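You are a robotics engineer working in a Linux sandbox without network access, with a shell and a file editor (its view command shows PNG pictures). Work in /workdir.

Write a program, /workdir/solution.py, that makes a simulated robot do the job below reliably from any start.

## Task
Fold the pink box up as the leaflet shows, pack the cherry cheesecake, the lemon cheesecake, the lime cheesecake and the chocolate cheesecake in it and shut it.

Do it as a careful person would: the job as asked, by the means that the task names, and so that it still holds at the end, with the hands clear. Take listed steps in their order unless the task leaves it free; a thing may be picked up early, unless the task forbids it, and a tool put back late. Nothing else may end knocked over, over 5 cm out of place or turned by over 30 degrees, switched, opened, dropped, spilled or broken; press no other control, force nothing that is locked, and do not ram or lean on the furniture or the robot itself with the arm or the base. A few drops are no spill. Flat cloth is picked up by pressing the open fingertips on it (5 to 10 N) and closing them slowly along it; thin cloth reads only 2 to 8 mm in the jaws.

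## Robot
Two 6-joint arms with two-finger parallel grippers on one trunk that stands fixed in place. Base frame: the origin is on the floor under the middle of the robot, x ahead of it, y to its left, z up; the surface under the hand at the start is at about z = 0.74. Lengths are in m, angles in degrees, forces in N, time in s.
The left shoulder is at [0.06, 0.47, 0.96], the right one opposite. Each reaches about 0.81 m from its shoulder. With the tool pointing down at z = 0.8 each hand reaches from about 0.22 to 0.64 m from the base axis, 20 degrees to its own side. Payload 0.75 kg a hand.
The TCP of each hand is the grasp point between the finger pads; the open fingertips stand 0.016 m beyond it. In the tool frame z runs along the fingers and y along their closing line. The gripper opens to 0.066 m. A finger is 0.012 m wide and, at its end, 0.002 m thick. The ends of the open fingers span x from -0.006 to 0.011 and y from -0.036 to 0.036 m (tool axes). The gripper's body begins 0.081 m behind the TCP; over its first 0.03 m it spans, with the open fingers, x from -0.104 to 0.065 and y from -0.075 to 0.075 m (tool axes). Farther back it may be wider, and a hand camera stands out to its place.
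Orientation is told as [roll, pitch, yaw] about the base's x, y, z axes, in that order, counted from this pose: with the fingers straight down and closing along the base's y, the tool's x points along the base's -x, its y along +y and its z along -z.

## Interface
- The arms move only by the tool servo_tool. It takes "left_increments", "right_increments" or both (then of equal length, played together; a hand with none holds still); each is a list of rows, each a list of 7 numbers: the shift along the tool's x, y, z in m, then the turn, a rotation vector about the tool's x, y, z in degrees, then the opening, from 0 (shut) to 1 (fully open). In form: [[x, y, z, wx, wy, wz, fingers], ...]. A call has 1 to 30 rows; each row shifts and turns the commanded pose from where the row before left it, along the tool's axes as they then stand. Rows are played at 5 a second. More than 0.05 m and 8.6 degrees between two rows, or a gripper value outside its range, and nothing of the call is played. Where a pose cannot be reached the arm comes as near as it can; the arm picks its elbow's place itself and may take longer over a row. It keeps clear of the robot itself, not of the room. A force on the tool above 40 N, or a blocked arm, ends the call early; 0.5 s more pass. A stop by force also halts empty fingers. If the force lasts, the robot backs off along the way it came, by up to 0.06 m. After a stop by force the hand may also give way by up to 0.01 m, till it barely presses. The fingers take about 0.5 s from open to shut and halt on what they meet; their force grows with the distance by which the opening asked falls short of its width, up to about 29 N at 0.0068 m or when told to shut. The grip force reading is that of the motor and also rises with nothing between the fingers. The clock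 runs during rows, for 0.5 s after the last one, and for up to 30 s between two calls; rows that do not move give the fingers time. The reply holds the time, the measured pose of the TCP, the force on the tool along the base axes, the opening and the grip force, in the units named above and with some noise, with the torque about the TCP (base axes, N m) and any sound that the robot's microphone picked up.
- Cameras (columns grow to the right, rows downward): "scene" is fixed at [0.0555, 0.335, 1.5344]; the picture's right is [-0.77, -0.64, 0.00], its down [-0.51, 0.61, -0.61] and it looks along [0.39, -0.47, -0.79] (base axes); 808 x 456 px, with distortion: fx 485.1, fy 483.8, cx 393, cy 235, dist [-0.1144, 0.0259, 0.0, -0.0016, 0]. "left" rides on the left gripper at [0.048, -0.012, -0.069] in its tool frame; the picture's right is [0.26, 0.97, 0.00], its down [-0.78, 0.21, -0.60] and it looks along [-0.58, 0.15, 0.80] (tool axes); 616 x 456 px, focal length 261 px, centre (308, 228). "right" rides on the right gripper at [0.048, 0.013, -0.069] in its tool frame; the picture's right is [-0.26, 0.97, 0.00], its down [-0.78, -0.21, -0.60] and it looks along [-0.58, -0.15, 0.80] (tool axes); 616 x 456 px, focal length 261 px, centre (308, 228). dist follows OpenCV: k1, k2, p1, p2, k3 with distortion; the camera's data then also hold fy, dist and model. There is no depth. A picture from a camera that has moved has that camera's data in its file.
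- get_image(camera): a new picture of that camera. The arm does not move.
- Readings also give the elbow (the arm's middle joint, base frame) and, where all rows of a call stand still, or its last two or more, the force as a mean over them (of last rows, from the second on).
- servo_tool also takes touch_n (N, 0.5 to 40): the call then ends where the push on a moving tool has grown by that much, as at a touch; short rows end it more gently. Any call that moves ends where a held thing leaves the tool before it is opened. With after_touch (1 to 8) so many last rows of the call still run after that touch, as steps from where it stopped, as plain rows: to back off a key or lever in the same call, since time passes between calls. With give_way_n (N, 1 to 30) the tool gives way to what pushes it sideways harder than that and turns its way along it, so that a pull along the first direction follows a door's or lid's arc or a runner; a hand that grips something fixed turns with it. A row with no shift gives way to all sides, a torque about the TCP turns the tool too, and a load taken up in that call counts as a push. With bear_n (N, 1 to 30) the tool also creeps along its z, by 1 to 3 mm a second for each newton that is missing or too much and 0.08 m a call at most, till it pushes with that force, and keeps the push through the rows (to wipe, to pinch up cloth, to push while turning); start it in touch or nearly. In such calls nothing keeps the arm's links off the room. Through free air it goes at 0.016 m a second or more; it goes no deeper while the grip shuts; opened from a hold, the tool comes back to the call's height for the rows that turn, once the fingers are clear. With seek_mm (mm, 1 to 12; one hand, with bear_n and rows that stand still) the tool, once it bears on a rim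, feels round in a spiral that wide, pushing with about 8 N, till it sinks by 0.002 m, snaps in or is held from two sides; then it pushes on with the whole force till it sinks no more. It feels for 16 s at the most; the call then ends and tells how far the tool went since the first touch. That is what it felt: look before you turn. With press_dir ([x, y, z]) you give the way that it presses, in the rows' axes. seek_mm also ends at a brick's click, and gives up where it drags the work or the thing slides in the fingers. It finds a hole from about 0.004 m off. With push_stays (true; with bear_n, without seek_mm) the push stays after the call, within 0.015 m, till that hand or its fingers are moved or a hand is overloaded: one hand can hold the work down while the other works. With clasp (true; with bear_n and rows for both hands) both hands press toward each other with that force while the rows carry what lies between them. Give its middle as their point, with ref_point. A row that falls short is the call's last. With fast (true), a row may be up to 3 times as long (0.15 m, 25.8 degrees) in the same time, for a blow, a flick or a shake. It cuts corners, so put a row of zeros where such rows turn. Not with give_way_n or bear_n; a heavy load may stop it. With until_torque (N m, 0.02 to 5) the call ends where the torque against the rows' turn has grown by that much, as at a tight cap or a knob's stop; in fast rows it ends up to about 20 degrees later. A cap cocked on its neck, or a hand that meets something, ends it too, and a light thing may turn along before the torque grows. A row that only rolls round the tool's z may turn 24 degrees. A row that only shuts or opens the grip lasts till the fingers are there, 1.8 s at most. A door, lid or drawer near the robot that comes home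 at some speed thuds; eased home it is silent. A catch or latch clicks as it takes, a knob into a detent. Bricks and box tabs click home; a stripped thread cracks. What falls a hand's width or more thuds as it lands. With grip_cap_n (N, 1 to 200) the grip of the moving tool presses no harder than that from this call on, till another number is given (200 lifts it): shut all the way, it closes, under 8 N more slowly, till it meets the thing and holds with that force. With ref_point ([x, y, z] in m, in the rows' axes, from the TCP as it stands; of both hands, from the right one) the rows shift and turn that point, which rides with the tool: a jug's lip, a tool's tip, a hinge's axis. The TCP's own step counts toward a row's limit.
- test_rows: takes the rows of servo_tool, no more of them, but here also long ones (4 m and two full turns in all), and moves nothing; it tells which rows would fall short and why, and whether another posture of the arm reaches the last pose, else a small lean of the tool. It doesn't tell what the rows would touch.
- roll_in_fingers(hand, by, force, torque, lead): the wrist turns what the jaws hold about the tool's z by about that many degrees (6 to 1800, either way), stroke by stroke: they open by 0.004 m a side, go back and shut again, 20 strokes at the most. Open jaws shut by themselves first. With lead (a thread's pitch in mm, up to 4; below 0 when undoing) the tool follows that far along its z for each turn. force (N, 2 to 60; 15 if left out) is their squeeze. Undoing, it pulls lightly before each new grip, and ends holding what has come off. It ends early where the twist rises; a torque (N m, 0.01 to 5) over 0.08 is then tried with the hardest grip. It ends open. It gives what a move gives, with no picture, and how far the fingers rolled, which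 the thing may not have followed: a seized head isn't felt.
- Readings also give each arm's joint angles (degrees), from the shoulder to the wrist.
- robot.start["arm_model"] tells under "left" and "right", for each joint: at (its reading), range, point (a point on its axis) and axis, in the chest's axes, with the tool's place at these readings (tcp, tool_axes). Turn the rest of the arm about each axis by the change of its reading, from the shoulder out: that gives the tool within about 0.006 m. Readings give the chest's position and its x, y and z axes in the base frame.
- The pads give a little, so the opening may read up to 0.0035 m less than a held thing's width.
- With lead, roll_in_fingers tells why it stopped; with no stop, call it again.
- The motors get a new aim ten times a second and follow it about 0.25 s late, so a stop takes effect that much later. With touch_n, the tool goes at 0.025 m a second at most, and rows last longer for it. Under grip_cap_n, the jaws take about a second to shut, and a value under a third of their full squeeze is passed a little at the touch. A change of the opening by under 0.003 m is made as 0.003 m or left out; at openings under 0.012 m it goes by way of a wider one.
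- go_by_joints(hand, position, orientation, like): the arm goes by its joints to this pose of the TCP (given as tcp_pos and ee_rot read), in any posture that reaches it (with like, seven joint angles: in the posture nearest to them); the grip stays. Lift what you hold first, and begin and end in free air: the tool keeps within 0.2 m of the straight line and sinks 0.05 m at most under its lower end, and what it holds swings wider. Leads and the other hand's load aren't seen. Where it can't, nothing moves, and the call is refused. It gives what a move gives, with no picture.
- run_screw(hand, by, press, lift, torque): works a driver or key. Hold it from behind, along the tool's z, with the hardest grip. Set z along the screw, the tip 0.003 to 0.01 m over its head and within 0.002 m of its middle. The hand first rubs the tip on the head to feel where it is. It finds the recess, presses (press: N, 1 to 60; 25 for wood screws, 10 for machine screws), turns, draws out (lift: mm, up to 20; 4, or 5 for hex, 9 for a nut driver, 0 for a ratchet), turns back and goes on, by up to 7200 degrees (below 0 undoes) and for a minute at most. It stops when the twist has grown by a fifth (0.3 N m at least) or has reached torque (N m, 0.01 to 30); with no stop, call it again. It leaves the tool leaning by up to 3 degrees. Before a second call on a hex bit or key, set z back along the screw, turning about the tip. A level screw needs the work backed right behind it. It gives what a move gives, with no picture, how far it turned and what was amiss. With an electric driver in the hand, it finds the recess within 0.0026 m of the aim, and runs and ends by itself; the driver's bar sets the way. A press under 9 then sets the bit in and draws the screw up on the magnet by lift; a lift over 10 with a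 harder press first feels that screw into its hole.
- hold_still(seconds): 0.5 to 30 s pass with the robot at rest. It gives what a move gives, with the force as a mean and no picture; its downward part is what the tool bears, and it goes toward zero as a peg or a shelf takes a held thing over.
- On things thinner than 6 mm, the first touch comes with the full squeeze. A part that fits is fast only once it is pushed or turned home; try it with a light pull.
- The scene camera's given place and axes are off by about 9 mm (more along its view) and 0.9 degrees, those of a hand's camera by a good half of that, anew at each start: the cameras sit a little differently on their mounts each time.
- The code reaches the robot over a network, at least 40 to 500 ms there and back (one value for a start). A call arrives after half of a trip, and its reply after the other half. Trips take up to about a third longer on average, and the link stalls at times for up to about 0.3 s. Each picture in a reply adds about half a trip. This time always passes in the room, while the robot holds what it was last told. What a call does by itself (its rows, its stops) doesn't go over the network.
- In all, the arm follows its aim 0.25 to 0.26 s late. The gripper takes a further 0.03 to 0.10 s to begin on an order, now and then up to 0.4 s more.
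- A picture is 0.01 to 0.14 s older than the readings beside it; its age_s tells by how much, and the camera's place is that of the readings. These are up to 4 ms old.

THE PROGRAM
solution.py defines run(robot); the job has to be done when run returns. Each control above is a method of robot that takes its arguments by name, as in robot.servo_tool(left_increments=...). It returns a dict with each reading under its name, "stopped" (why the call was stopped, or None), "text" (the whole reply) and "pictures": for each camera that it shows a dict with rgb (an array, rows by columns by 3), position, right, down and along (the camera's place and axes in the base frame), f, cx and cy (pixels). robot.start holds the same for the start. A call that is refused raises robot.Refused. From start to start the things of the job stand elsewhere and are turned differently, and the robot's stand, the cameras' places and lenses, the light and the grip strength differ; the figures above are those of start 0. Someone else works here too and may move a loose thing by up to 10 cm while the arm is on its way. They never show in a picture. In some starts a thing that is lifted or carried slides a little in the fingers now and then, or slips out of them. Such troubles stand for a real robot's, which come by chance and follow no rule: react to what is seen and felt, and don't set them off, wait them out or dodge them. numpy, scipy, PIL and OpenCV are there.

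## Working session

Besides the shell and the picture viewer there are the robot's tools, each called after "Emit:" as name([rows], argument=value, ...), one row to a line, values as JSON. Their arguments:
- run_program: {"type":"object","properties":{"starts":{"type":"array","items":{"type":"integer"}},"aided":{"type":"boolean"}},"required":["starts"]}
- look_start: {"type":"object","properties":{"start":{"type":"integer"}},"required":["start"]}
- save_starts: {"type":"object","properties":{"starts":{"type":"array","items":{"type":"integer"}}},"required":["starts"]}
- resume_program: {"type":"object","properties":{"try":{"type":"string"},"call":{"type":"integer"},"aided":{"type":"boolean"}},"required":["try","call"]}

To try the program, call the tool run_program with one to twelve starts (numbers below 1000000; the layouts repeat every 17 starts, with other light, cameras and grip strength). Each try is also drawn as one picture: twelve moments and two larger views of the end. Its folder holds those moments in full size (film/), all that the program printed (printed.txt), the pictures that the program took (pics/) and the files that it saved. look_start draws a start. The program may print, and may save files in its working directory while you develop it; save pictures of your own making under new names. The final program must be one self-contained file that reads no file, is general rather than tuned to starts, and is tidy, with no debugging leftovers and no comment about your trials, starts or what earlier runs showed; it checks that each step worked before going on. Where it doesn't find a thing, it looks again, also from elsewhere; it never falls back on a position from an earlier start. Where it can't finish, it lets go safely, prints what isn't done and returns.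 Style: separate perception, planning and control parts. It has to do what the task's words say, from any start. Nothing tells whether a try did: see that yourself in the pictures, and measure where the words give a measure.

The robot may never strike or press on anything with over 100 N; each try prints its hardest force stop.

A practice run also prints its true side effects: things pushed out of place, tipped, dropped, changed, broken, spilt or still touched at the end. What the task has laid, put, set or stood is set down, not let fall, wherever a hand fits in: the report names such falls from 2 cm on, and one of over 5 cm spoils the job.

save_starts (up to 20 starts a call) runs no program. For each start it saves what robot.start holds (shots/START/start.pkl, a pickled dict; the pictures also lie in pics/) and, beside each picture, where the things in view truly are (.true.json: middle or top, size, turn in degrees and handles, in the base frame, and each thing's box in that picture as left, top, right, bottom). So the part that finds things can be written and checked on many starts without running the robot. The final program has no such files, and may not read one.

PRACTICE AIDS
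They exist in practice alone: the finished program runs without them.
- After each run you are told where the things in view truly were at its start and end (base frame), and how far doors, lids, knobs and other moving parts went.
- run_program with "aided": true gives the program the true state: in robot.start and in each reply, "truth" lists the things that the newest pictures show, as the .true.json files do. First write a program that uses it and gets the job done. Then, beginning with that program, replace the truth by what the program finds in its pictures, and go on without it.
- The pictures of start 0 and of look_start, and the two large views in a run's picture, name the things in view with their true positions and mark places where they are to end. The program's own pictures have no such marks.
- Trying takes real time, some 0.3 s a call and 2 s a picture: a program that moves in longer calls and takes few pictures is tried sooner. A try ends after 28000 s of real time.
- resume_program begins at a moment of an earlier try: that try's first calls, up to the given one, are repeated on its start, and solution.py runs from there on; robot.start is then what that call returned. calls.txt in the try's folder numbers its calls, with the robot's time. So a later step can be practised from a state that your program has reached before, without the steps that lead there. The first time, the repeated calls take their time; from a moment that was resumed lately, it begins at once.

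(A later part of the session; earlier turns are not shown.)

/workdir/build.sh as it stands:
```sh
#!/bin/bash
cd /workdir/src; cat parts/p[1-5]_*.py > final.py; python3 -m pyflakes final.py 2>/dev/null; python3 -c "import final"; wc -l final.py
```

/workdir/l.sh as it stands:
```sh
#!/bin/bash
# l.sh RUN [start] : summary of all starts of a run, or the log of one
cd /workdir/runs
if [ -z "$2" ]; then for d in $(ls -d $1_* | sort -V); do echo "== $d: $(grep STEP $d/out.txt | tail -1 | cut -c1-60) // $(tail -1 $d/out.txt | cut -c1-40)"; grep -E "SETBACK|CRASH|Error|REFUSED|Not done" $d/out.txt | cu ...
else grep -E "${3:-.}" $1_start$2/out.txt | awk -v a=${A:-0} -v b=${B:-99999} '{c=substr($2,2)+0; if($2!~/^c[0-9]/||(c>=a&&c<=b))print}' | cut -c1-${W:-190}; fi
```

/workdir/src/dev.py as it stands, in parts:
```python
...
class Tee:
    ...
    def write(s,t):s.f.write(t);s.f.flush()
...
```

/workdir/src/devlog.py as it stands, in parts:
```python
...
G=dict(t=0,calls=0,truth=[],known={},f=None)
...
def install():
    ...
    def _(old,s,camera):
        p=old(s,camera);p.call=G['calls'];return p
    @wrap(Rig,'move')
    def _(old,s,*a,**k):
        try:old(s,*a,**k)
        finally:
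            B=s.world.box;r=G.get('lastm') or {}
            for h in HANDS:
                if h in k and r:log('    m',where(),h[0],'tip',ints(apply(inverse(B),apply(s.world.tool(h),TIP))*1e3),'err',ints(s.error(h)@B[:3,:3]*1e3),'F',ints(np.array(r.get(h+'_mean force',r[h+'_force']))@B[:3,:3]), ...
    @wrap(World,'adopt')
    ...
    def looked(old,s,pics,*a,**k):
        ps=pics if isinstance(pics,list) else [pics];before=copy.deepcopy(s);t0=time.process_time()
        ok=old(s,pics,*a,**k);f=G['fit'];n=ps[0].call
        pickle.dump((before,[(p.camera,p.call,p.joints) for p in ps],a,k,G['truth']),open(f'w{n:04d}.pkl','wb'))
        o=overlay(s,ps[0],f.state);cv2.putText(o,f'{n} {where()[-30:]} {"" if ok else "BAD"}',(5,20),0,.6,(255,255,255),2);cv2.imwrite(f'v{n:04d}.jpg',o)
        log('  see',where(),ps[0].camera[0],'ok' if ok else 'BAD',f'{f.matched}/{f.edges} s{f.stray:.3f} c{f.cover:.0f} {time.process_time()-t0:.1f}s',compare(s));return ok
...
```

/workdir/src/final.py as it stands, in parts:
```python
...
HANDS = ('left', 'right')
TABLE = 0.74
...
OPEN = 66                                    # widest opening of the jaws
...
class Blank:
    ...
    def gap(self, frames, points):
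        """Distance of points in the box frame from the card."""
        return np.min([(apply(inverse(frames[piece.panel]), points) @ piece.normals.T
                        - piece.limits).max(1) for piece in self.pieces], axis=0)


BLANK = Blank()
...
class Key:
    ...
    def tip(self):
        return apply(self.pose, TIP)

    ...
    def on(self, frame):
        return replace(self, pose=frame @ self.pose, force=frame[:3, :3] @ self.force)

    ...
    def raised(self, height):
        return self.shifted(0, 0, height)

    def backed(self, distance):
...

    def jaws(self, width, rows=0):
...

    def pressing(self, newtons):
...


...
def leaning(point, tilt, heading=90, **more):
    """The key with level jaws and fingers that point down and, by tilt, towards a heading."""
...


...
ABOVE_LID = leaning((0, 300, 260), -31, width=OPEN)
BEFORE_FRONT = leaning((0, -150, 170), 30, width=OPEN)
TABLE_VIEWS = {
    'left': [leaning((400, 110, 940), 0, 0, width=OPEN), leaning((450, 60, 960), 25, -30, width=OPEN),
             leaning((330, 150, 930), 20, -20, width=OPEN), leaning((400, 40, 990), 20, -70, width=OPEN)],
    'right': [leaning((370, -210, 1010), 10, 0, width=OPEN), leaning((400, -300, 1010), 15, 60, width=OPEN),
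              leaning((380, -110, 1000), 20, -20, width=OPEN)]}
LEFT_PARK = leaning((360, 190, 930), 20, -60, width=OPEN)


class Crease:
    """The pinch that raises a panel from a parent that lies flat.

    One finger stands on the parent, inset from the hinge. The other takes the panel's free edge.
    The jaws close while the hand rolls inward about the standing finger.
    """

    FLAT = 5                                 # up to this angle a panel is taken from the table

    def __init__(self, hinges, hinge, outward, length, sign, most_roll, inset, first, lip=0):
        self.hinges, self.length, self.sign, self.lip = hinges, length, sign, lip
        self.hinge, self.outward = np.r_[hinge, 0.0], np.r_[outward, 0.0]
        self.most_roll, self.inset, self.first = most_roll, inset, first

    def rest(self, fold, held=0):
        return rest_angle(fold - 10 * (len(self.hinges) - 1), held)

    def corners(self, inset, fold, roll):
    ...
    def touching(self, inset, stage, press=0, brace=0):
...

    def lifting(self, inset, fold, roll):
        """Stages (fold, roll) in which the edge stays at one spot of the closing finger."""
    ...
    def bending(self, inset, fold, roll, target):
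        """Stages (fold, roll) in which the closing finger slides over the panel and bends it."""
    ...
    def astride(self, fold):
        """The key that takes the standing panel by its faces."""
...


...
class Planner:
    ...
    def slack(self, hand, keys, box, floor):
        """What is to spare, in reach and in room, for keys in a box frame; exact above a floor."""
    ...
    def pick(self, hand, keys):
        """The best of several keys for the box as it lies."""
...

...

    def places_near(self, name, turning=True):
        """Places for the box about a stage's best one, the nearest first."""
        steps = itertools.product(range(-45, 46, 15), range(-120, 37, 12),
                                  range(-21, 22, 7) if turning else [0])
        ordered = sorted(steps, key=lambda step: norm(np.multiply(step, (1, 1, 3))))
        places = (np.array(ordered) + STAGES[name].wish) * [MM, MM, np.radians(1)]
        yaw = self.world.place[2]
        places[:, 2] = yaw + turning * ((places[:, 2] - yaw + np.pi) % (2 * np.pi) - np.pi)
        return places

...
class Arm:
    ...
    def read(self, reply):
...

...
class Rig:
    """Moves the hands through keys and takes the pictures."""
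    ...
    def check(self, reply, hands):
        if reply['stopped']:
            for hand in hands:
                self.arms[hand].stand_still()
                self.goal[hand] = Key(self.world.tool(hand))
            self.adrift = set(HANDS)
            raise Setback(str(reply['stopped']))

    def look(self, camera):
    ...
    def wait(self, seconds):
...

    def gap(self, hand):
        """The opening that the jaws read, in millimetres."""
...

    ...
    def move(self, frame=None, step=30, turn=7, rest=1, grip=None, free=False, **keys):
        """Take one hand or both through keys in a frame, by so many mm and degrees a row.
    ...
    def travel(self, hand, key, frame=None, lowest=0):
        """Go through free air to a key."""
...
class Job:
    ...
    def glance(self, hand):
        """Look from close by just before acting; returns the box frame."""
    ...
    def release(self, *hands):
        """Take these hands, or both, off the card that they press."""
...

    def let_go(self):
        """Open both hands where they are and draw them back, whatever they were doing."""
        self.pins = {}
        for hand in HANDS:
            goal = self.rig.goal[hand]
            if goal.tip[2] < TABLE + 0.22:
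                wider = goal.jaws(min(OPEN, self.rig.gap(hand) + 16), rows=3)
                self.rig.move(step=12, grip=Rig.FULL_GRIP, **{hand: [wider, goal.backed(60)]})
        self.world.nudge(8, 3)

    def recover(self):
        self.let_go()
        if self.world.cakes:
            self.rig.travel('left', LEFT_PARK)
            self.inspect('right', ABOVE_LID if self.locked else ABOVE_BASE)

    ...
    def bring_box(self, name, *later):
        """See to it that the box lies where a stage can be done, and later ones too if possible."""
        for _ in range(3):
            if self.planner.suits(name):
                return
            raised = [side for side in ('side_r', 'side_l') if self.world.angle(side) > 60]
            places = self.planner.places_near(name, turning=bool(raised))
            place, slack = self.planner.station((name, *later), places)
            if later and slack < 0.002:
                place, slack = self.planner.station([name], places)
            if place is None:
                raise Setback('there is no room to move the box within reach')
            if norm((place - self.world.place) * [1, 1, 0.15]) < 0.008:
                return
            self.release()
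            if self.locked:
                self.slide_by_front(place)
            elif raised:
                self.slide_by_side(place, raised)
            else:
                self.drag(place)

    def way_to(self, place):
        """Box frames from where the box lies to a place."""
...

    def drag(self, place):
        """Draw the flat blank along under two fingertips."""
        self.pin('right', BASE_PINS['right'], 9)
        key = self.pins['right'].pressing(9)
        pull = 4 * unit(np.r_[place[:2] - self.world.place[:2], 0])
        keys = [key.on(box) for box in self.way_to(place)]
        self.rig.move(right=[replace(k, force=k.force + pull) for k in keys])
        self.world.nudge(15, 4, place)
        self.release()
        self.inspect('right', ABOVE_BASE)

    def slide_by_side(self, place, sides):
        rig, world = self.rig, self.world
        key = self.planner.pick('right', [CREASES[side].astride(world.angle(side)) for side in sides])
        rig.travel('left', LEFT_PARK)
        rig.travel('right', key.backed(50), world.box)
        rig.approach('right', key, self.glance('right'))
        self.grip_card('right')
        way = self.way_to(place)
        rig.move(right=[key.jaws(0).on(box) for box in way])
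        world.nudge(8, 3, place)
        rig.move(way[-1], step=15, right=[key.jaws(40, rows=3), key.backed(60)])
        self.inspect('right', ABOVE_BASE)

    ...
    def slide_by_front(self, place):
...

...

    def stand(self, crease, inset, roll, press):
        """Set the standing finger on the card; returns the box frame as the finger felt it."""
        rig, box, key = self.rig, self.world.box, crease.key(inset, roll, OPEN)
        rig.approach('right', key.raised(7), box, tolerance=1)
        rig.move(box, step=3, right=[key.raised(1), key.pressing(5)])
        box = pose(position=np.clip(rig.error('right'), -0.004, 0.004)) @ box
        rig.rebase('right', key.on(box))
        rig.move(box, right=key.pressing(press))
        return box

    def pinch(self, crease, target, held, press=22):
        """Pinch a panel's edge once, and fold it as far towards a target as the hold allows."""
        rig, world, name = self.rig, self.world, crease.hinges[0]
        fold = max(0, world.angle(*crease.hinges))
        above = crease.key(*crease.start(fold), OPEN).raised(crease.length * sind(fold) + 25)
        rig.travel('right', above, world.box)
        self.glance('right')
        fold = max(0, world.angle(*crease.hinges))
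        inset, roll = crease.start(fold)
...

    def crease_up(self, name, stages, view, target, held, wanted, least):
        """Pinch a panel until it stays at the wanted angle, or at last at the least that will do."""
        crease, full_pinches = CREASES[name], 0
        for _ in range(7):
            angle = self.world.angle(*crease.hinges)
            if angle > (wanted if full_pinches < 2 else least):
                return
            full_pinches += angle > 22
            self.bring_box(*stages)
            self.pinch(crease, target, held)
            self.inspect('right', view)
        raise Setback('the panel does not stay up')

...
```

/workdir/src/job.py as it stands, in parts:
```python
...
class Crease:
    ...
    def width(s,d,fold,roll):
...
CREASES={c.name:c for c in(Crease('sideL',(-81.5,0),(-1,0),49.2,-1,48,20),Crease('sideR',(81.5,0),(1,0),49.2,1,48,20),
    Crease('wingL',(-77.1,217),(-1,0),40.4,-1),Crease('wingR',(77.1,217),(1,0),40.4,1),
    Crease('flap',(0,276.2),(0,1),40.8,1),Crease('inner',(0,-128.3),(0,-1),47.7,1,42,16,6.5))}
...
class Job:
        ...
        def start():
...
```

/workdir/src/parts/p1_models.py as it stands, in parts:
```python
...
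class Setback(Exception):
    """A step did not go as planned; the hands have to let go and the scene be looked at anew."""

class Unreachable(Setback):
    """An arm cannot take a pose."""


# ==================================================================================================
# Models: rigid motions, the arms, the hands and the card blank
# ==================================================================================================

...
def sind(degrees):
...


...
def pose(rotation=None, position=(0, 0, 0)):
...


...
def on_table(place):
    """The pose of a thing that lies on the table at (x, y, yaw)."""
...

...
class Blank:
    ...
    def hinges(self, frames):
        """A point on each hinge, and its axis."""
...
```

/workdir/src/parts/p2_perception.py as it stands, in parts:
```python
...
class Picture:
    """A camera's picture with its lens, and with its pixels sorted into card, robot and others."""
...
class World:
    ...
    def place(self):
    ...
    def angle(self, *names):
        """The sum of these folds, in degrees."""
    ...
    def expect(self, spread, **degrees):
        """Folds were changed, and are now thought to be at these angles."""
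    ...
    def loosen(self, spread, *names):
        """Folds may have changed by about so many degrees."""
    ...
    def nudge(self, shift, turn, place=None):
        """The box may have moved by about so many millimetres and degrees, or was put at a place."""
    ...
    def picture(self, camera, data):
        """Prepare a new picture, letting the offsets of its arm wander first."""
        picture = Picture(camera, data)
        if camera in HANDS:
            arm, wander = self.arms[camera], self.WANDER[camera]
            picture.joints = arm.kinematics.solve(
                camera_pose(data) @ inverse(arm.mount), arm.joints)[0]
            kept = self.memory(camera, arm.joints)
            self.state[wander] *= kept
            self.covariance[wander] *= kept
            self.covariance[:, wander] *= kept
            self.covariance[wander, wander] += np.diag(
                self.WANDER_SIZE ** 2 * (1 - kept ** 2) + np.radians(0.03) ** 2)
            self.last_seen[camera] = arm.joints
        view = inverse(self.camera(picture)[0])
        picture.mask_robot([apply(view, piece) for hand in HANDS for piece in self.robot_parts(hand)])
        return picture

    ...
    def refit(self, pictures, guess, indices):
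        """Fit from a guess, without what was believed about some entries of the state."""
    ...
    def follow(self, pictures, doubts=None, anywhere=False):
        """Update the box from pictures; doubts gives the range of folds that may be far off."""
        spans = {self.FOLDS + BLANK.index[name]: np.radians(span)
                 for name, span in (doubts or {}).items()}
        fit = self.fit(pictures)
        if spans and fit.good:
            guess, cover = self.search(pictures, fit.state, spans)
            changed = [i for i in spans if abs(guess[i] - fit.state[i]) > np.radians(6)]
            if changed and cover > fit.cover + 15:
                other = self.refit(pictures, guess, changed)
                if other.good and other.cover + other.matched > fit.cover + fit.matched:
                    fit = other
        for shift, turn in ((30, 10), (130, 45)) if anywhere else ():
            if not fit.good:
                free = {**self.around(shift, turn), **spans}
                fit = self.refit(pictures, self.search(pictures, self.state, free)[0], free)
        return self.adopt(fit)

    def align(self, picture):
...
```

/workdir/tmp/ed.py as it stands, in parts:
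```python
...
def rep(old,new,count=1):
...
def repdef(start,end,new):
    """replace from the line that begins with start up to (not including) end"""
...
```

```bash
cd /workdir/tmp && cat > t5.py <<'E'
from rp import *
c=CREASES['side_l']
for fold in (28,63):
    inset,roll=c.start(fold);print(inset,roll);print([(int(a),round(r),round(c.width(inset,a,r),1)) for a,r in c.bending(inset,fold,roll,143)])
E
python3 t5.py; cd ..;  A=48 B=60 W=170 ./l.sh 048 12 "  m ";  A=84 B=93 W=170 ./l.sh 048 12 "  m "; grep -n "left the tool" runs/0[2-4]*/out.txt runs/0[2-4]*/printed.txt 2>/dev/null | cut -c1-150 | head -20; grep -n -B3 -A12 "left the tool\|held thing" src/job.py src/core.py | head -80
```

```text
20 -1
[(28, -1, np.float64(61.9)), (40, 4, np.float64(58.5)), (50, 9, np.float64(55.2)), (59, 13, np.float64(51.8)), (67, 16, np.float64(48.5)), (75, 20, np.float64(44.9)), (82, 23, np.float64(41.6)), (89, 26, np.float64(38.1)), (96, 29, np.float64(34.5)), (103, 32, np.float64(30.7)), (109, 35, np.float64(27.4)), (115, 38, np.float64(24.0)), (121, 40, np.float64(20.5)), (127, 43, np.float64(17.0)), (137, 48, np.float64(13.5)), (143, 48, np.float64(11.7))]
20 10.35
[(63, 10, np.float64(47.5)), (72, 15, np.float64(43.9)), (80, 19, np.float64(40.5)), (88, 23, np.float64(36.8)), (95, 26, np.float64(33.4)), (102, 30, np.float64(29.9)), (109, 33, np.float64(26.3)), (116, 37, np.float64(22.6)), (123, 40, np.float64(18.8)), (130, 44, np.float64(15.5)), (142, 48, np.float64(12.0))]
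  96 c49     m pinch.stand.approach r tip [-94 2 7] err [0 2 -3] F [-0 1 1] w64.9 sq0
  98 c50     m pinch.stand.approach r tip [-93 -0 7] err [1 -0 -2] F [1 2 -1] w64.9 sq0
  99 c51     m pinch.stand.approach r tip [-94 -1 9] err [0 -1 -1] F [1 1 -2] w64.9 sq0
 100 c52     m pinch.stand.approach r tip [-95 -1 9] err [-0 -1 -0] F [-0 -0 -3] w64.9 sq0
 102 c53     m crease_up.pinch.stand r tip [-95 -1 2] err [-1 -1 -0] F [-2 -0 6] w64.9 sq0
 103 c54     m crease_up.pinch.stand r tip [-95 -1 2] err [-0 0 -0] F [3 2 22] w64.9 sq0
 108 c55     m raise_side.crease_up.pinch r tip [-68 -2 9] err [-2 -1 0] F [-7 -3 19] w10.3 sq3
 130 c57     m raise_side.crease_up.pinch r tip [-75 -0 12] err [1 1 0] F [2 2 13] w32.7 sq0
 133 c58     m raise_side.crease_up.pinch r tip [-86 -1 80] err [-1 -0 1] F [1 1 -4] w52.4 sq0
 136 c59     m inspect.go_to_view.travel r tip [1 59 172] err [1 -1 2] F [-3 -4 -0] w66.0 sq0
 185 c85     m pinch.stand.approach r tip [94 -0 10] err [-0 -0 1] F [-1 -1 1] w64.9 sq0
 187 c86     m crease_up.pinch.stand r tip [95 1 2] err [1 1 -0] F [0 0 6] w64.9 sq1
 188 c87     m crease_up.pinch.stand r tip [95 1 2] err [-0 0 -0] F [-3 -5 25] w65.1 sq1
 193 c88     m raise_side.crease_up.pinch r tip [71 2 7] err [6 1 -1] F [11 7 24] w9.2 sq7
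 216 c90     m raise_side.crease_up.pinch r tip [81 0 11] err [1 -1 -0] F [-3 -4 13] w36.8 sq0
 218 c91     m raise_side.crease_up.pinch r tip [86 0 78] err [-0 -1 -1] F [1 1 -3] w52.0 sq0
 221 c92     m inspect.go_to_view.travel r tip [2 61 168] err [2 1 -2] F [-4 -4 0] w66.0 sq0
runs/029_start4/out.txt:6:  ! 228.3 ['stopped in row 13 (right hand): the held thing left the tool; the commanded pose is now the measured one']
runs/048_start4/out.txt:64:  84 c50   ! raise_side.crease_up.pinch stopped in row 19 (right hand): the held thing left the tool; the commanded pose is
runs/048_start4/out.txt:66:  84 c50 SETBACK raise the left side : stopped in row 19 (right hand): the held thing left the tool; the commanded pose is 
runs/048_start4/out.txt:67:  84 c50 PRINT raise the left side: stopped in row 19 (right hand): the held thing left the tool; the commanded pose is now
```

```bash
cd /workdir/tmp && cat > e1.py <<'E'
from ed import *
rep('''class Unreachable(Setback):
    """An arm cannot take a pose."""
''','''class Unreachable(Setback):
    """An arm cannot take a pose."""


class Slipped(Setback):
    """What the fingers held has left them."""
''')
rep("""            raise Setback(str(reply['stopped']))
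""","""            reason = str(reply['stopped'])
            raise (Slipped if 'left the tool' in reason else Setback)(reason)
""")
repdef("TABLE_VIEWS = {","LEFT_PARK =","""TABLE_VIEWS = {
    'left': [leaning(point, tilt, heading, width=OPEN) for point, tilt, heading in (
        ((310, 100, 1005), -10, -20), ((400, 220, 1005), 0, -110), ((400, 180, 1000), -10, -70),
        ((450, 140, 990), 10, -70))],
    'right': [leaning(point, tilt, heading, width=OPEN) for point, tilt, heading in (
        ((400, -340, 1005), -10, 90), ((300, -220, 1005), -10, 20), ((400, -200, 1005), 0, 70))]}
""")
rep("BEFORE_FRONT = leaning((0, -150, 170), 30, width=OPEN)","BEFORE_FRONT = leaning((0, -135, 180), 22, width=OPEN)")
rep('''        """Prepare a new picture, letting the offsets of its arm wander first."""
        picture = Picture(camera, data)
''','''        """Prepare a new picture, letting the folds creep and its arm's offsets wander first."""
        picture = Picture(camera, data)
        for name in list(BLANK.panels)[1:]:
            self.loosen(np.clip(self.angle(name) / 30, 0.1, 1), name)
''')
rep("""        for shift, turn in ((30, 10), (130, 45)) if anywhere else ():
""","""        if not fit.good:
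            standing = self.FOLDS + np.flatnonzero(self.folds > np.radians(5))
            fit = self.refit(pictures, self.state, [*self.PLACE, *standing])
        for shift, turn in ((30, 10), (130, 45)) if anywhere else ():
""")
repdef("    def pinch(self, crease","    def crease_up",'''    def pinch(self, crease, target, held):
        """Pinch a panel's edge once, and fold it as far towards a target as the hold allows."""
        rig, world, name = self.rig, self.world, crease.hinges[0]
        fold = max(0, world.angle(*crease.hinges))
        above = crease.key(*crease.start(fold), OPEN).raised(crease.length * sind(fold) + 25)
        rig.travel('right', above, world.box)
        self.glance('right')
        fold = max(0, world.angle(*crease.hinges))
        inset, roll = crease.start(fold)
        box = self.stand(crease, inset, roll)
        self.doubts[name] = 0, 110
        world.nudge(8, 2)
        try:
            if fold - roll < 22:
                self.lift_edge(crease, inset, crease.lifting(inset, fold, roll), box)
            else:
                self.bend_panel(crease, inset, crease.bending(inset, fold, roll, target), held, box)
        except Slipped:
            world.loosen(15, name)
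        finally:
            self.unpinch(crease, inset, box)

    def lift_edge(self, crease, inset, stages, box):
        """Squeeze a low panel's edge lightly and take it up by rolling the hand."""
        rig, rest = self.rig, crease.rest(stages[-1][0])
        self.world.expect(8, **{crease.hinges[0]: rest})
        keys = [crease.touching(inset, stage, crease.PRESS, 3).jaws(0) for stage in stages]
        rig.move(box, rest=3, grip=11 if stages[0][0] < crease.FLAT else 8, right=keys[0].jaws(0, 4))
        if rig.gap('right') < crease.width(inset, *stages[0]) - 12:
            raise Setback("the finger missed the card's edge")
        rig.move(box, rest=4, right=keys[1:])
        rig.move(box, right=[crease.touching(inset, stage, 16, 2).jaws(0)
                             for stage in stages[::-2] if stage[0] > rest])

    def bend_panel(self, crease, inset, stages, held, box):
        """Close the jaws over a panel, hold it there and ease it back."""
        rig, rest = self.rig, crease.rest(stages[-1][0], held)
        self.world.expect(8, **{crease.hinges[0]: rest})
        keys = []
        for fold, roll in stages:
            key, over = crease.touching(inset, (fold, roll), crease.PRESS, 2), fold - roll - 85
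            keys.append(key.jaws(key.width - (1 if over < 0 else 2 + over / 8)))
        rig.move(box, turn=4, grip=Rig.FULL_GRIP, right=keys)
        rig.wait(max(held, 0.5))
        back = [stage for stage in stages[-3::-2] if stage[0] > rest] or stages[:1]
        rig.move(box, right=[crease.touching(inset, stage, 14) for stage in back])

    def unpinch(self, crease, inset, box):
        """Open the jaws about the standing finger and lift them off the panel."""
        rig, rest = self.rig, self.world.angle(crease.hinges[0])
        roll = np.degrees(np.arcsin(rig.goal['right'].pose[:3, 2] @ box[:3, :3] @ crease.outward))
        upright = max(0, min(roll, rest - 60))
        width = min(OPEN, max(rig.arms['right'].opening, rig.gap('right')) + 4)
        wider = min(OPEN, max(width, crease.width(inset, rest, upright) + 12))
        loose, clear = crease.key(inset, roll, width), crease.key(inset, upright, wider)
        rig.move(box, step=15, grip=Rig.FULL_GRIP, right=[
            replace(loose.pressing(6), rows=2), loose.raised(4), replace(clear.raised(9), rows=3),
            clear.raised(65)])

''')
rep("def stand(self, crease, inset, roll, press):","def stand(self, crease, inset, roll):")
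rep("rig.move(box, right=key.pressing(press))","rig.move(box, right=key.pressing(crease.PRESS))")
rep("""    FLAT = 5                                 # up to this angle a panel is taken from the table
""","""    FLAT = 5                                 # up to this angle a panel is taken from the table
    PRESS = 22                               # newtons on the standing finger
""")
repdef("    def let_go(self):","    def recover",'''    def let_go(self):
        """Open the working hand and draw it back, then take the other one off the card."""
        for hand in HANDS:
            goal = self.rig.goal[hand]
            if hand not in self.pins and goal.tip[2] < TABLE + 0.14:
                wider = goal.jaws(min(OPEN, self.rig.gap(hand) + 16), rows=3)
                self.rig.move(step=12, grip=Rig.FULL_GRIP, **{hand: [wider, goal.backed(60)]})
        self.release()
        self.world.nudge(8, 3)

''')
rep("""            raised = [side for side in ('side_r', 'side_l') if self.world.angle(side) > 60]
            places = self.planner.places_near(name, turning=bool(raised))
""","""            holds = [CREASES[side].astride(self.world.angle(side)) for side in ('side_r', 'side_l')
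                     if self.world.angle(side) > 60]
            places = self.planner.places_near(name, turning=bool(holds))
""")
rep("""            if self.locked:
                self.slide_by_front(place)
            elif raised:
                self.slide_by_side(place, raised)
            else:
""","""            holds = [key for key in holds if self.planner.can_slide('right', key, place)]
            if self.locked:
                self.slide_by_front(place)
            elif holds:
                self.slide_by_side(place, holds[0])
            else:
""")
rep("""    def slide_by_side(self, place, sides):
        rig, world = self.rig, self.world
        key = self.planner.pick('right', [CREASES[side].astride(world.angle(side)) for side in sides])
""","""    def slide_by_side(self, place, key):
        rig, world = self.rig, self.world
""")
rep("""    def places_near(self, name""","""    def can_slide(self, hand, key, place):
        \"\"\"Whether a hand can keep a hold on the box from where it lies to a place.\"\"\"
        keys = [k.on(box) for box in (self.world.box, on_table(place)) for k in (key.backed(60), key)]
        return self.slack(hand, keys, np.eye(4), self.LEAST_SLACK) > -0.004

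    def places_near(self, name""")
rep("""        self.world.nudge(15, 4, place)
""","""        self.world.nudge(15, 6, np.r_[place[:2], self.world.place[2]])
""")
rep("keys = [key.on(box) for box in self.way_to(place)]\n        self.rig.move(right=[replace","keys = [key.on(box) for box in self.way_to(np.r_[place[:2], self.world.place[2]])]\n        self.rig.move(right=[replace")
E
python3 e1.py && cd .. && python3 - <<'E'
import re
f='/workdir/src/devlog.py';s=open(f).read()
s=s.replace("""        p=old(s,camera);p.call=G['calls'];return p""","""        p=old(s,camera);p.call=G['calls'];d=dict(G['last']['pictures'][camera]);d['rgb']=cv2.imencode('.png',np.asarray(d['rgb'],np.uint8))[1];p.data=d;return p""")
s=s.replace("(p.camera,p.call,p.joints) for p in ps","(p.camera,p.call,p.joints,p.data) for p in ps")
s=s.replace("if h in k and r:log","if h in k and r.get(h+'_force'):log")
open(f,'w').write(s)
E
./build.sh; cd tmp; python3 t3.py 2>&1 | tail -20 | cut -c1-200
```

```text
2412 final.py
Traceback (most recent call last):
  File "/workdir/tmp/t3.py", line 12, in <module>
    for s in eval(sys.argv[1]):
                  ~~~~~~~~^^^
IndexError: list index out of range
```

Emit:
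run_program(starts=[0,4,5,10,12,15], aided=true)

```text
start 0: the program ran to its end; ended at 706 s after 259 calls; force stops 1, the hardest at 42 N; side effects: cake box front is still touched; cake box roll is still touched; cake box inner is still touched; picture: runs/049_start0/film.png
truly, at the start (base frame, m): pink box middle [0.458, -0.188, 0.741], turned 162.0 degrees; cherry cheesecake middle [0.305, 0.167, 0.762], turned -110.0 degrees; pink box inside top [0.457, -0.19, 0.743], turned 162.0 degrees; lemon cheesecake middle [0.381, 0.141, 0.762], turned -60.0 degrees; lime cheesecake middle [0.456, 0.114, 0.762], turned -10.0 degrees; chocolate cheesecake middle [0.532, 0.087, 0.762], turned 40.0 degrees; cake board middle [0.418, 0.127, 0.745], turned -110.0 degrees; pink box right side middle [0.357, -0.155, 0.741], turned to -0.0 degrees (shut 90.0, open 0.0); pink box right back ear middle [0.325, -0.253, 0.741], turned to 0.0 degrees (shut 90.0, open 0.0); pink box back wall middle [0.425, -0.287, 0.741], turned to -0.0 degrees (shut 90.0, open 0.0); pink box right front ear middle [0.39, -0.055, 0.741], turned to -0.0 degrees (shut 90.0, open 0.0); pink box front wall middle [0.491, -0.09, 0.741], turned to -0.0 degrees (shut 90.0, open 0.0); pink box inner wall middle [0.508, -0.037, 0.741], turned to 0.0 degrees (shut 90.0, open 0.0); pink box right lid wing middle [0.302, -0.353, 0.741], turned to 0.0 degrees (shut 90.0, open 0.0); pink box wall top middle [0.499, -0.063, 0.741], turned to -0.0 degrees (shut 90.0, open 0.0); pink box lid middle [0.394, -0.38, 0.741], turned to 0.0 degrees (shut 90.0, open 0.0)
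truly, at the end (base frame, m): pink box middle [0.366, -0.107, 0.745], turned -175.0 degrees; pink box inside top [0.367, -0.109, 0.747], turned -175.0 degrees; lemon cheesecake middle [0.381, 0.141, 0.762], turned -60.0 degrees; lime cheesecake middle [0.456, 0.114, 0.762], turned -10.0 degrees; chocolate cheesecake middle [0.532, 0.087, 0.762], turned 40.0 degrees; pink box front wall middle [0.358, -0.02, 0.772], turned to 68.2 degrees (shut 90.0, open 0.0); pink box inner wall middle [0.36, -0.035, 0.798], turned to 108.2 degrees (shut 90.0, open 0.0); pink box wall top middle [0.357, -0.012, 0.799], turned to 9.9 degrees (shut 90.0, open 0.0); pink box right front ear middle [0.305, -0.053, 0.772], turned to 121.2 degrees (shut 90.0, open 0.0); pink box left front ear middle [0.416, -0.043, 0.772], turned to 121.3 degrees (shut 90.0, open 0.0); pink box right back ear middle [0.321, -0.188, 0.765], turned to 89.8 degrees (shut 90.0, open 0.0); pink box left back ear middle [0.427, -0.179, 0.765], turned to 88.7 degrees (shut 90.0, open 0.0); pink box right side middle [0.286, -0.116, 0.77], turned to 92.1 degrees (shut 90.0, open 0.0); pink box left side middle [0.447, -0.101, 0.77], turned to 92.1 degrees (shut 90.0, open 0.0); pink box back wall middle [0.376, -0.21, 0.741], turned to 2.8 degrees (shut 90.0, open 0.0); cake board middle [0.418, 0.127, 0.745], turned -110.0 degrees
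truly, parts that move: pink box right side turns from 90 (shut) to 0 (open) degrees: -0 at the start, -0 to 141.8 on the way, 92.1 at the end; pink box right back ear turns from 90 (shut) to 0 (open) degrees: 0 at the start, -14.1 to 154.7 on the way, 89.8 at the end; pink box back wall turns from 90 (shut) to 0 (open) degrees: -0 at the start, -1.1 to 4 on the way, 2.8 at the end; pink box right front ear turns from 90 (shut) to 0 (open) degrees: -0 at the start, -14.1 to 151.1 on the way, 121.2 at the end; pink box front wall turns from 90 (shut) to 0 (open) degrees: -0 at the start, -2.2 to 91.8 on the way, 68.2 at the end; pink box inner wall turns from 90 (shut) to 0 (open) degrees: 0 at the start, 0 to 118.2 on the way, 108.2 at the end; pink box right lid wing turns from 90 (shut) to 0 (open) degrees: 0 at the start, 0 to 0.1 on the way, 0.1 at the end; pink box wall top turns from 90 (shut) to 0 (open) degrees: -0 at the start, -0.4 to 47.8 on the way, 9.9 at the end

start 4: the program ran to its end; ended at 624 s after 264 calls; force stops 0; side effects: cake box front is still touched; cake box roll is still touched; cake box inner is still touched; picture: runs/049_start4/film.png
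truly, at the start (base frame, m): pink box middle [0.416, -0.178, 0.741], turned -168.0 degrees; cherry cheesecake middle [0.618, 0.057, 0.762], turned 82.0 degrees; pink box inside top [0.417, -0.18, 0.743], turned -168.0 degrees; lemon cheesecake middle [0.539, 0.069, 0.762], turned 132.0 degrees; lime cheesecake middle [0.459, 0.08, 0.762], turned -178.0 degrees; chocolate cheesecake middle [0.38, 0.091, 0.762], turned -128.0 degrees; pink box right side middle [0.313, -0.2, 0.741], turned to -0.0 degrees (shut 90.0, open 0.0); pink box inner wall middle [0.383, -0.022, 0.741], turned to 0.0 degrees (shut 90.0, open 0.0); pink box right back ear middle [0.334, -0.301, 0.741], turned to 0.0 degrees (shut 90.0, open 0.0); cake board middle [0.499, 0.074, 0.745], turned 82.0 degrees; pink box back wall middle [0.438, -0.279, 0.741], turned to -0.0 degrees (shut 90.0, open 0.0); pink box wall top middle [0.389, -0.049, 0.741], turned to -0.0 degrees (shut 90.0, open 0.0); pink box right front ear middle [0.291, -0.097, 0.741], turned to -0.0 degrees (shut 90.0, open 0.0); pink box front wall middle [0.395, -0.076, 0.741], turned to -0.0 degrees (shut 90.0, open 0.0); pink box left side middle [0.52, -0.156, 0.741], turned to -0.0 degrees (shut 90.0, open 0.0); pink box right lid wing middle [0.365, -0.399, 0.741], turned to 0.0 degrees (shut 90.0, open 0.0)
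truly, at the end (base frame, m): pink box middle [0.363, -0.101, 0.743], turned -176.0 degrees; cherry cheesecake middle [0.618, 0.057, 0.762], turned 82.0 degrees; pink box inside top [0.363, -0.103, 0.744], turned -176.0 degrees; lemon cheesecake middle [0.539, 0.069, 0.762], turned 132.0 degrees; lime cheesecake middle [0.459, 0.08, 0.762], turned -178.0 degrees; chocolate cheesecake middle [0.38, 0.091, 0.762], turned -128.0 degrees; pink box front wall middle [0.356, -0.01, 0.766], turned to 59.3 degrees (shut 90.0, open 0.0); pink box inner wall middle [0.357, -0.021, 0.793], turned to 103.4 degrees (shut 90.0, open 0.0); pink box wall top middle [0.355, 0.002, 0.791], turned to 17.9 degrees (shut 90.0, open 0.0); pink box right back ear middle [0.315, -0.181, 0.766], turned to 90.5 degrees (shut 90.0, open 0.0); pink box left back ear middle [0.423, -0.174, 0.766], turned to 87.9 degrees (shut 90.0, open 0.0); pink box left side middle [0.444, -0.096, 0.768], turned to 90.3 degrees (shut 90.0, open 0.0); pink box right side middle [0.282, -0.108, 0.768], turned to 90.4 degrees (shut 90.0, open 0.0); pink box back wall middle [0.371, -0.205, 0.741], turned to 1.1 degrees (shut 90.0, open 0.0); cake board middle [0.499, 0.074, 0.745], turned 82.0 degrees; pink box lid middle [0.379, -0.303, 0.742], turned to -0.0 degrees (shut 90.0, open 0.0)
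truly, parts that move: pink box right side turns from 90 (shut) to 0 (open) degrees: -0 at the start, -0 to 144.2 on the way, 90.4 at the end; pink box inner wall turns from 90 (shut) to 0 (open) degrees: 0 at the start, 0 to 128.5 on the way, 103.4 at the end; pink box right back ear turns from 90 (shut) to 0 (open) degrees: 0 at the start, -22.5 to 156.3 on the way, 90.5 at the end; pink box back wall turns from 90 (shut) to 0 (open) degrees: -0 at the start, -1.5 to 2.5 on the way, 1.1 at the end; pink box wall top turns from 90 (shut) to 0 (open) degrees: -0 at the start, -0.4 to 70.3 on the way, 17.9 at the end; pink box right front ear turns from 90 (shut) to 0 (open) degrees: -0 at the start, -22.5 to 152.5 on the way, 94.6 at the end; pink box front wall turns from 90 (shut) to 0 (open) degrees: -0 at the start, -0.7 to 91.7 on the way, 59.3 at the end; pink box left side turns from 90 (shut) to 0 (open) degrees: -0 at the start, -0 to 131.1 on the way, 90.3 at the end

start 5: the program ran to its end; ended at 687 s after 287 calls; force stops 0; side effects: cake box front is still touched; cake box roll is still touched; cake box inner is still touched; picture: runs/049_start5/film.png
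truly, at the start (base frame, m): pink box middle [0.499, -0.268, 0.742], turned -176.0 degrees; cherry cheesecake middle [0.295, 0.059, 0.762], turned -99.0 degrees; pink box inside top [0.5, -0.27, 0.743], turned -176.0 degrees; lemon cheesecake middle [0.374, 0.046, 0.762], turned -49.0 degrees; lime cheesecake middle [0.453, 0.034, 0.762], turned 1.0 degrees; chocolate cheesecake middle [0.532, 0.021, 0.762], turned 51.0 degrees; cake board middle [0.413, 0.04, 0.745], turned -99.0 degrees; pink box right side middle [0.394, -0.276, 0.742], turned to -0.0 degrees (shut 90.0, open 0.0); pink box right front ear middle [0.386, -0.172, 0.742], turned to -0.0 degrees (shut 90.0, open 0.0); pink box front wall middle [0.492, -0.165, 0.742], turned to -0.0 degrees (shut 90.0, open 0.0); pink box right back ear middle [0.402, -0.379, 0.741], turned to 0.0 degrees (shut 90.0, open 0.0); pink box wall top middle [0.489, -0.137, 0.741], turned to 0.0 degrees (shut 90.0, open 0.0); pink box inner wall middle [0.487, -0.109, 0.741], turned to 0.0 degrees (shut 90.0, open 0.0); pink box back wall middle [0.507, -0.372, 0.742], turned to 0.0 degrees (shut 90.0, open 0.0); pink box left side middle [0.605, -0.26, 0.742], turned to -0.0 degrees (shut 90.0, open 0.0); pink box left front ear middle [0.597, -0.156, 0.742], turned to -0.0 degrees (shut 90.0, open 0.0)
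truly, at the end (base frame, m): pink box middle [0.347, -0.125, 0.741], turned -176.0 degrees; cherry cheesecake middle [0.295, 0.059, 0.762], turned -99.0 degrees; pink box inside top [0.347, -0.127, 0.743], turned -176.0 degrees; lemon cheesecake middle [0.374, 0.046, 0.762], turned -49.0 degrees; lime cheesecake middle [0.453, 0.034, 0.762], turned 1.0 degrees; chocolate cheesecake middle [0.532, 0.021, 0.762], turned 51.0 degrees; pink box inner wall middle [0.341, -0.037, 0.789], turned to 119.0 degrees (shut 90.0, open 0.0); pink box front wall middle [0.34, -0.032, 0.761], turned to 53.1 degrees (shut 90.0, open 0.0); pink box wall top middle [0.339, -0.015, 0.784], turned to 2.1 degrees (shut 90.0, open 0.0); pink box left front ear middle [0.397, -0.056, 0.767], turned to 111.5 degrees (shut 90.0, open 0.0); pink box right front ear middle [0.288, -0.064, 0.767], turned to 110.5 degrees (shut 90.0, open 0.0); pink box left back ear middle [0.408, -0.197, 0.767], turned to 89.4 degrees (shut 90.0, open 0.0); pink box left side middle [0.429, -0.119, 0.766], turned to 88.4 degrees (shut 90.0, open 0.0); pink box right back ear middle [0.299, -0.205, 0.767], turned to 90.0 degrees (shut 90.0, open 0.0); cake board middle [0.413, 0.04, 0.745], turned -99.0 degrees; pink box right side middle [0.265, -0.132, 0.766], turned to 88.6 degrees (shut 90.0, open 0.0)
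truly, parts that move: pink box right side turns from 90 (shut) to 0 (open) degrees: -0 at the start, -0 to 136.8 on the way, 88.6 at the end; pink box right front ear turns from 90 (shut) to 0 (open) degrees: -0 at the start, -4.6 to 152.2 on the way, 110.5 at the end; pink box front wall turns from 90 (shut) to 0 (open) degrees: -0 at the start, -0.5 to 90.6 on the way, 53.1 at the end; pink box right back ear turns from 90 (shut) to 0 (open) degrees: 0 at the start, -4.6 to 155.1 on the way, 90 at the end; pink box wall top turns from 90 (shut) to 0 (open) degrees: 0 at the start, -0.3 to 63.5 on the way, 2.1 at the end; pink box inner wall turns from 90 (shut) to 0 (open) degrees: 0 at the start, 0 to 132.2 on the way, 119 at the end; pink box back wall turns from 90 (shut) to 0 (open) degrees: 0 at the start, -1.5 to 7.9 on the way, 0.1 at the end; pink box left side turns from 90 (shut) to 0 (open) degrees: -0 at the start, -0 to 137.6 on the way, 88.4 at the end

start 10: the program ran to its end; ended at 677 s after 292 calls; force stops 0; side effects: cake box front is still touched; cake box roll is still touched; cake box inner is still touched; picture: runs/049_start10/film.png
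truly, at the start (base frame, m): pink box middle [0.397, -0.239, 0.741], turned 168.0 degrees; cherry cheesecake middle [0.517, 0.116, 0.762], turned 114.0 degrees; pink box inside top [0.397, -0.241, 0.743], turned 168.0 degrees; lemon cheesecake middle [0.443, 0.084, 0.762], turned 164.0 degrees; lime cheesecake middle [0.37, 0.051, 0.762], turned -146.0 degrees; chocolate cheesecake middle [0.297, 0.019, 0.762], turned -96.0 degrees; pink box back wall middle [0.375, -0.341, 0.741], turned to -0.0 degrees (shut 90.0, open 0.0); pink box left back ear middle [0.479, -0.362, 0.741], turned to 0.0 degrees (shut 90.0, open 0.0); pink box left side middle [0.501, -0.261, 0.741], turned to -0.0 degrees (shut 90.0, open 0.0); pink box lid middle [0.355, -0.437, 0.741], turned to 0.0 degrees (shut 90.0, open 0.0); pink box left lid wing middle [0.448, -0.46, 0.741], turned to 0.0 degrees (shut 90.0, open 0.0); pink box right back ear middle [0.272, -0.318, 0.741], turned to 0.0 degrees (shut 90.0, open 0.0); pink box right side middle [0.293, -0.217, 0.741], turned to -0.0 degrees (shut 90.0, open 0.0); pink box front wall middle [0.419, -0.138, 0.741], turned to -0.0 degrees (shut 90.0, open 0.0); pink box left front ear middle [0.523, -0.159, 0.741], turned to -0.0 degrees (shut 90.0, open 0.0); pink box right lid wing middle [0.26, -0.42, 0.741], turned to 0.0 degrees (shut 90.0, open 0.0)
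truly, at the end (base frame, m): pink box middle [0.361, -0.123, 0.741], turned -179.0 degrees; cherry cheesecake middle [0.517, 0.116, 0.762], turned 114.0 degrees; pink box inside top [0.361, -0.125, 0.743], turned -179.0 degrees; lemon cheesecake middle [0.443, 0.084, 0.762], turned 164.0 degrees; lime cheesecake middle [0.37, 0.051, 0.762], turned -146.0 degrees; chocolate cheesecake middle [0.297, 0.019, 0.762], turned -96.0 degrees; pink box inner wall middle [0.36, -0.069, 0.801], turned to 82.3 degrees (shut 90.0, open 0.0); pink box wall top middle [0.359, -0.045, 0.794], turned to -1.2 degrees (shut 90.0, open 0.0); pink box front wall middle [0.359, -0.045, 0.766], turned to 90.9 degrees (shut 90.0, open 0.0); pink box right front ear middle [0.297, -0.059, 0.773], turned to 109.6 degrees (shut 90.0, open 0.0); pink box left back ear middle [0.425, -0.199, 0.773], turned to 88.2 degrees (shut 90.0, open 0.0); pink box right back ear middle [0.3, -0.201, 0.773], turned to 88.9 degrees (shut 90.0, open 0.0); pink box left side middle [0.45, -0.121, 0.765], turned to 72.5 degrees (shut 90.0, open 0.0); pink box right side middle [0.272, -0.125, 0.765], turned to 72.3 degrees (shut 90.0, open 0.0); pink box back wall middle [0.363, -0.227, 0.742], turned to 0.0 degrees (shut 90.0, open 0.0); cake board middle [0.407, 0.068, 0.745], turned 114.0 degrees
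truly, parts that move: pink box back wall turns from 90 (shut) to 0 (open) degrees: -0 at the start, -1 to 0.2 on the way, 0 at the end; pink box left back ear turns from 90 (shut) to 0 (open) degrees: 0 at the start, -3.9 to 152.5 on the way, 88.2 at the end; pink box left side turns from 90 (shut) to 0 (open) degrees: -0 at the start, -0 to 136.4 on the way, 72.5 at the end; pink box lid turns from 90 (shut) to 0 (open) degrees: 0 at the start, -0.1 to 0.1 on the way, 0.1 at the end; pink box left lid wing turns from 90 (shut) to 0 (open) degrees: 0 at the start, 0 to 0.1 on the way, 0.1 at the end; pink box right back ear turns from 90 (shut) to 0 (open) degrees: 0 at the start, -1.3 to 153.6 on the way, 88.9 at the end; pink box right side turns from 90 (shut) to 0 (open) degrees: -0 at the start, -0 to 132.6 on the way, 72.3 at the end; pink box front wall turns from 90 (shut) to 0 (open) degrees: -0 at the start, -3 to 104 on the way, 90.9 at the end

start 12: the program ran to its end; ended at 629 s after 267 calls; force stops 0; side effects: none; picture: runs/049_start12/film.png
truly, at the start (base frame, m): pink box middle [0.522, -0.201, 0.741], turned 168.0 degrees; cherry cheesecake middle [0.381, 0.143, 0.762], turned -97.0 degrees; pink box inside top [0.521, -0.203, 0.743], turned 168.0 degrees; lemon cheesecake middle [0.46, 0.134, 0.762], turned -47.0 degrees; pink box right side middle [0.418, -0.18, 0.741], turned to -0.0 degrees (shut 90.0, open 0.0); pink box right front ear middle [0.439, -0.077, 0.741], turned to -0.0 degrees (shut 90.0, open 0.0); pink box right back ear middle [0.397, -0.281, 0.741], turned to 0.0 degrees (shut 90.0, open 0.0); pink box front wall middle [0.543, -0.1, 0.741], turned to -0.0 degrees (shut 90.0, open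 0.0); pink box back wall middle [0.501, -0.303, 0.741], turned to -0.0 degrees (shut 90.0, open 0.0); pink box wall top middle [0.548, -0.072, 0.741], turned to -0.0 degrees (shut 90.0, open 0.0); pink box inner wall middle [0.554, -0.045, 0.741], turned to 0.0 degrees (shut 90.0, open 0.0); pink box right lid wing middle [0.387, -0.383, 0.741], turned to 0.0 degrees (shut 90.0, open 0.0); pink box left side middle [0.626, -0.223, 0.741], turned to -0.0 degrees (shut 90.0, open 0.0); pink box lid middle [0.481, -0.399, 0.741], turned to 0.0 degrees (shut 90.0, open 0.0); pink box left front ear middle [0.647, -0.12, 0.741], turned to -0.0 degrees (shut 90.0, open 0.0); pink box left back ear middle [0.605, -0.324, 0.741], turned to 0.0 degrees (shut 90.0, open 0.0)
truly, at the end (base frame, m): pink box middle [0.361, -0.115, 0.741], turned -177.0 degrees; cherry cheesecake middle [0.381, 0.143, 0.762], turned -97.0 degrees; pink box inside top [0.361, -0.116, 0.743], turned -177.0 degrees; lemon cheesecake middle [0.46, 0.134, 0.762], turned -47.0 degrees; lime cheesecake middle [0.54, 0.125, 0.762], turned 3.0 degrees; chocolate cheesecake middle [0.619, 0.116, 0.762], turned 53.0 degrees; pink box wall top middle [0.356, -0.039, 0.791], turned to 78.2 degrees (shut 90.0, open 0.0); pink box inner wall middle [0.356, -0.042, 0.768], turned to 100.7 degrees (shut 90.0, open 0.0); pink box front wall middle [0.356, -0.035, 0.766], turned to 89.6 degrees (shut 90.0, open 0.0); pink box lid flap middle [0.378, -0.41, 0.742], turned to -0.0 degrees (shut 90.0, open 0.0); pink box left side middle [0.442, -0.11, 0.766], turned to 89.9 degrees (shut 90.0, open 0.0); pink box right side middle [0.279, -0.119, 0.766], turned to 89.9 degrees (shut 90.0, open 0.0); pink box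 lid middle [0.372, -0.316, 0.742], turned to 0.0 degrees (shut 90.0, open 0.0); pink box left back ear middle [0.419, -0.188, 0.766], turned to 89.0 degrees (shut 90.0, open 0.0); pink box right back ear middle [0.311, -0.194, 0.766], turned to 89.3 degrees (shut 90.0, open 0.0); pink box right lid wing middle [0.277, -0.325, 0.742], turned to 0.0 degrees (shut 90.0, open 0.0)
truly, parts that move: pink box right side turns from 90 (shut) to 0 (open) degrees: -0 at the start, -0 to 139.7 on the way, 89.9 at the end; pink box right front ear turns from 90 (shut) to 0 (open) degrees: -0 at the start, -10.7 to 151.7 on the way, 89.6 at the end; pink box right back ear turns from 90 (shut) to 0 (open) degrees: 0 at the start, -10.7 to 154.6 on the way, 89.3 at the end; pink box front wall turns from 90 (shut) to 0 (open) degrees: -0 at the start, -0.6 to 90.6 on the way, 89.6 at the end; pink box back wall turns from 90 (shut) to 0 (open) degrees: -0 at the start, -2.3 to 0.1 on the way, -2.3 at the end; pink box wall top turns from 90 (shut) to 0 (open) degrees: -0 at the start, -0.3 to 81.5 on the way, 78.2 at the end; pink box inner wall turns from 90 (shut) to 0 (open) degrees: 0 at the start, 0 to 136.6 on the way, 100.7 at the end; pink box right lid wing turns from 90 (shut) to 0 (open) degrees: 0 at the start, 0 to 0 on the way, 0 at the end

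start 15: the program ran to its end; ended at 505 s after 206 calls; force stops 2, the hardest at 40 N; side effects: none; picture: runs/049_start15/film.png
truly, at the start (base frame, m): pink box middle [0.42, -0.208, 0.741], turned -155.0 degrees; cherry cheesecake middle [0.296, 0.058, 0.762], turned -85.0 degrees; pink box inside top [0.421, -0.21, 0.743], turned -155.0 degrees; lemon cheesecake middle [0.376, 0.065, 0.762], turned -35.0 degrees; lime cheesecake middle [0.456, 0.071, 0.762], turned 15.0 degrees; chocolate cheesecake middle [0.536, 0.077, 0.762], turned 65.0 degrees; cake board middle [0.416, 0.068, 0.745], turned -85.0 degrees; pink box inner wall middle [0.353, -0.064, 0.741], turned to 0.0 degrees (shut 90.0, open 0.0); pink box wall top middle [0.365, -0.089, 0.741], turned to -0.0 degrees (shut 90.0, open 0.0); pink box right side middle [0.324, -0.253, 0.741], turned to -0.0 degrees (shut 90.0, open 0.0); pink box right back ear middle [0.367, -0.347, 0.741], turned to 0.0 degrees (shut 90.0, open 0.0); pink box back wall middle [0.464, -0.302, 0.741], turned to -0.0 degrees (shut 90.0, open 0.0); pink box left front ear middle [0.472, -0.068, 0.741], turned to -0.0 degrees (shut 90.0, open 0.0); pink box front wall middle [0.376, -0.114, 0.741], turned to -0.0 degrees (shut 90.0, open 0.0); pink box right front ear middle [0.28, -0.158, 0.741], turned to -0.0 degrees (shut 90.0, open 0.0); pink box left side middle [0.516, -0.163, 0.741], turned to -0.0 degrees (shut 90.0, open 0.0)
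truly, at the end (base frame, m): pink box middle [0.389, -0.19, 0.741], turned -153.0 degrees; cherry cheesecake middle [0.296, 0.058, 0.762], turned -85.0 degrees; pink box inside top [0.39, -0.192, 0.743], turned -153.0 degrees; lemon cheesecake middle [0.376, 0.065, 0.762], turned -35.0 degrees; lime cheesecake middle [0.456, 0.071, 0.762], turned 15.0 degrees; chocolate cheesecake middle [0.536, 0.077, 0.762], turned 65.0 degrees; pink box left side middle [0.47, -0.148, 0.764], turned to 66.4 degrees (shut 90.0, open 0.0); pink box left front ear middle [0.422, -0.055, 0.764], turned to 0.0 degrees (shut 90.0, open 0.0); pink box left back ear middle [0.518, -0.24, 0.764], turned to 0.0 degrees (shut 90.0, open 0.0); pink box front wall middle [0.342, -0.098, 0.742], turned to 0.2 degrees (shut 90.0, open 0.0); pink box back wall middle [0.437, -0.282, 0.742], turned to 0.1 degrees (shut 90.0, open 0.0); pink box wall top middle [0.329, -0.073, 0.742], turned to -0.0 degrees (shut 90.0, open 0.0); pink box inner wall middle [0.316, -0.049, 0.742], turned to -0.0 degrees (shut 90.0, open 0.0); pink box right side middle [0.295, -0.239, 0.742], turned to 0.3 degrees (shut 90.0, open 0.0); pink box left lid wing middle [0.568, -0.329, 0.742], turned to 0.2 degrees (shut 90.0, open 0.0); cake board middle [0.416, 0.068, 0.745], turned -85.0 degrees
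truly, parts that move: pink box inner wall turns from 90 (shut) to 0 (open) degrees: 0 at the start, 0 to 0 on the way, -0 at the end; pink box wall top turns from 90 (shut) to 0 (open) degrees: -0 at the start, -0 to -0 on the way, -0 at the end; pink box right side turns from 90 (shut) to 0 (open) degrees: -0 at the start, -0 to 0.5 on the way, 0.3 at the end; pink box right back ear turns from 90 (shut) to 0 (open) degrees: 0 at the start, 0 to 1.1 on the way, 0.2 at the end; pink box back wall turns from 90 (shut) to 0 (open) degrees: -0 at the start, -0 to 0.2 on the way, 0.1 at the end; pink box left front ear turns from 90 (shut) to 0 (open) degrees: -0 at the start, -0 to -0 on the way, 0 at the end; pink box front wall turns from 90 (shut) to 0 (open) degrees: -0 at the start, -0 to 0.6 on the way, 0.2 at the end; pink box right front ear turns from 90 (shut) to 0 (open) degrees: -0 at the start, -0 to 0.3 on the way, 0.1 at the end
```

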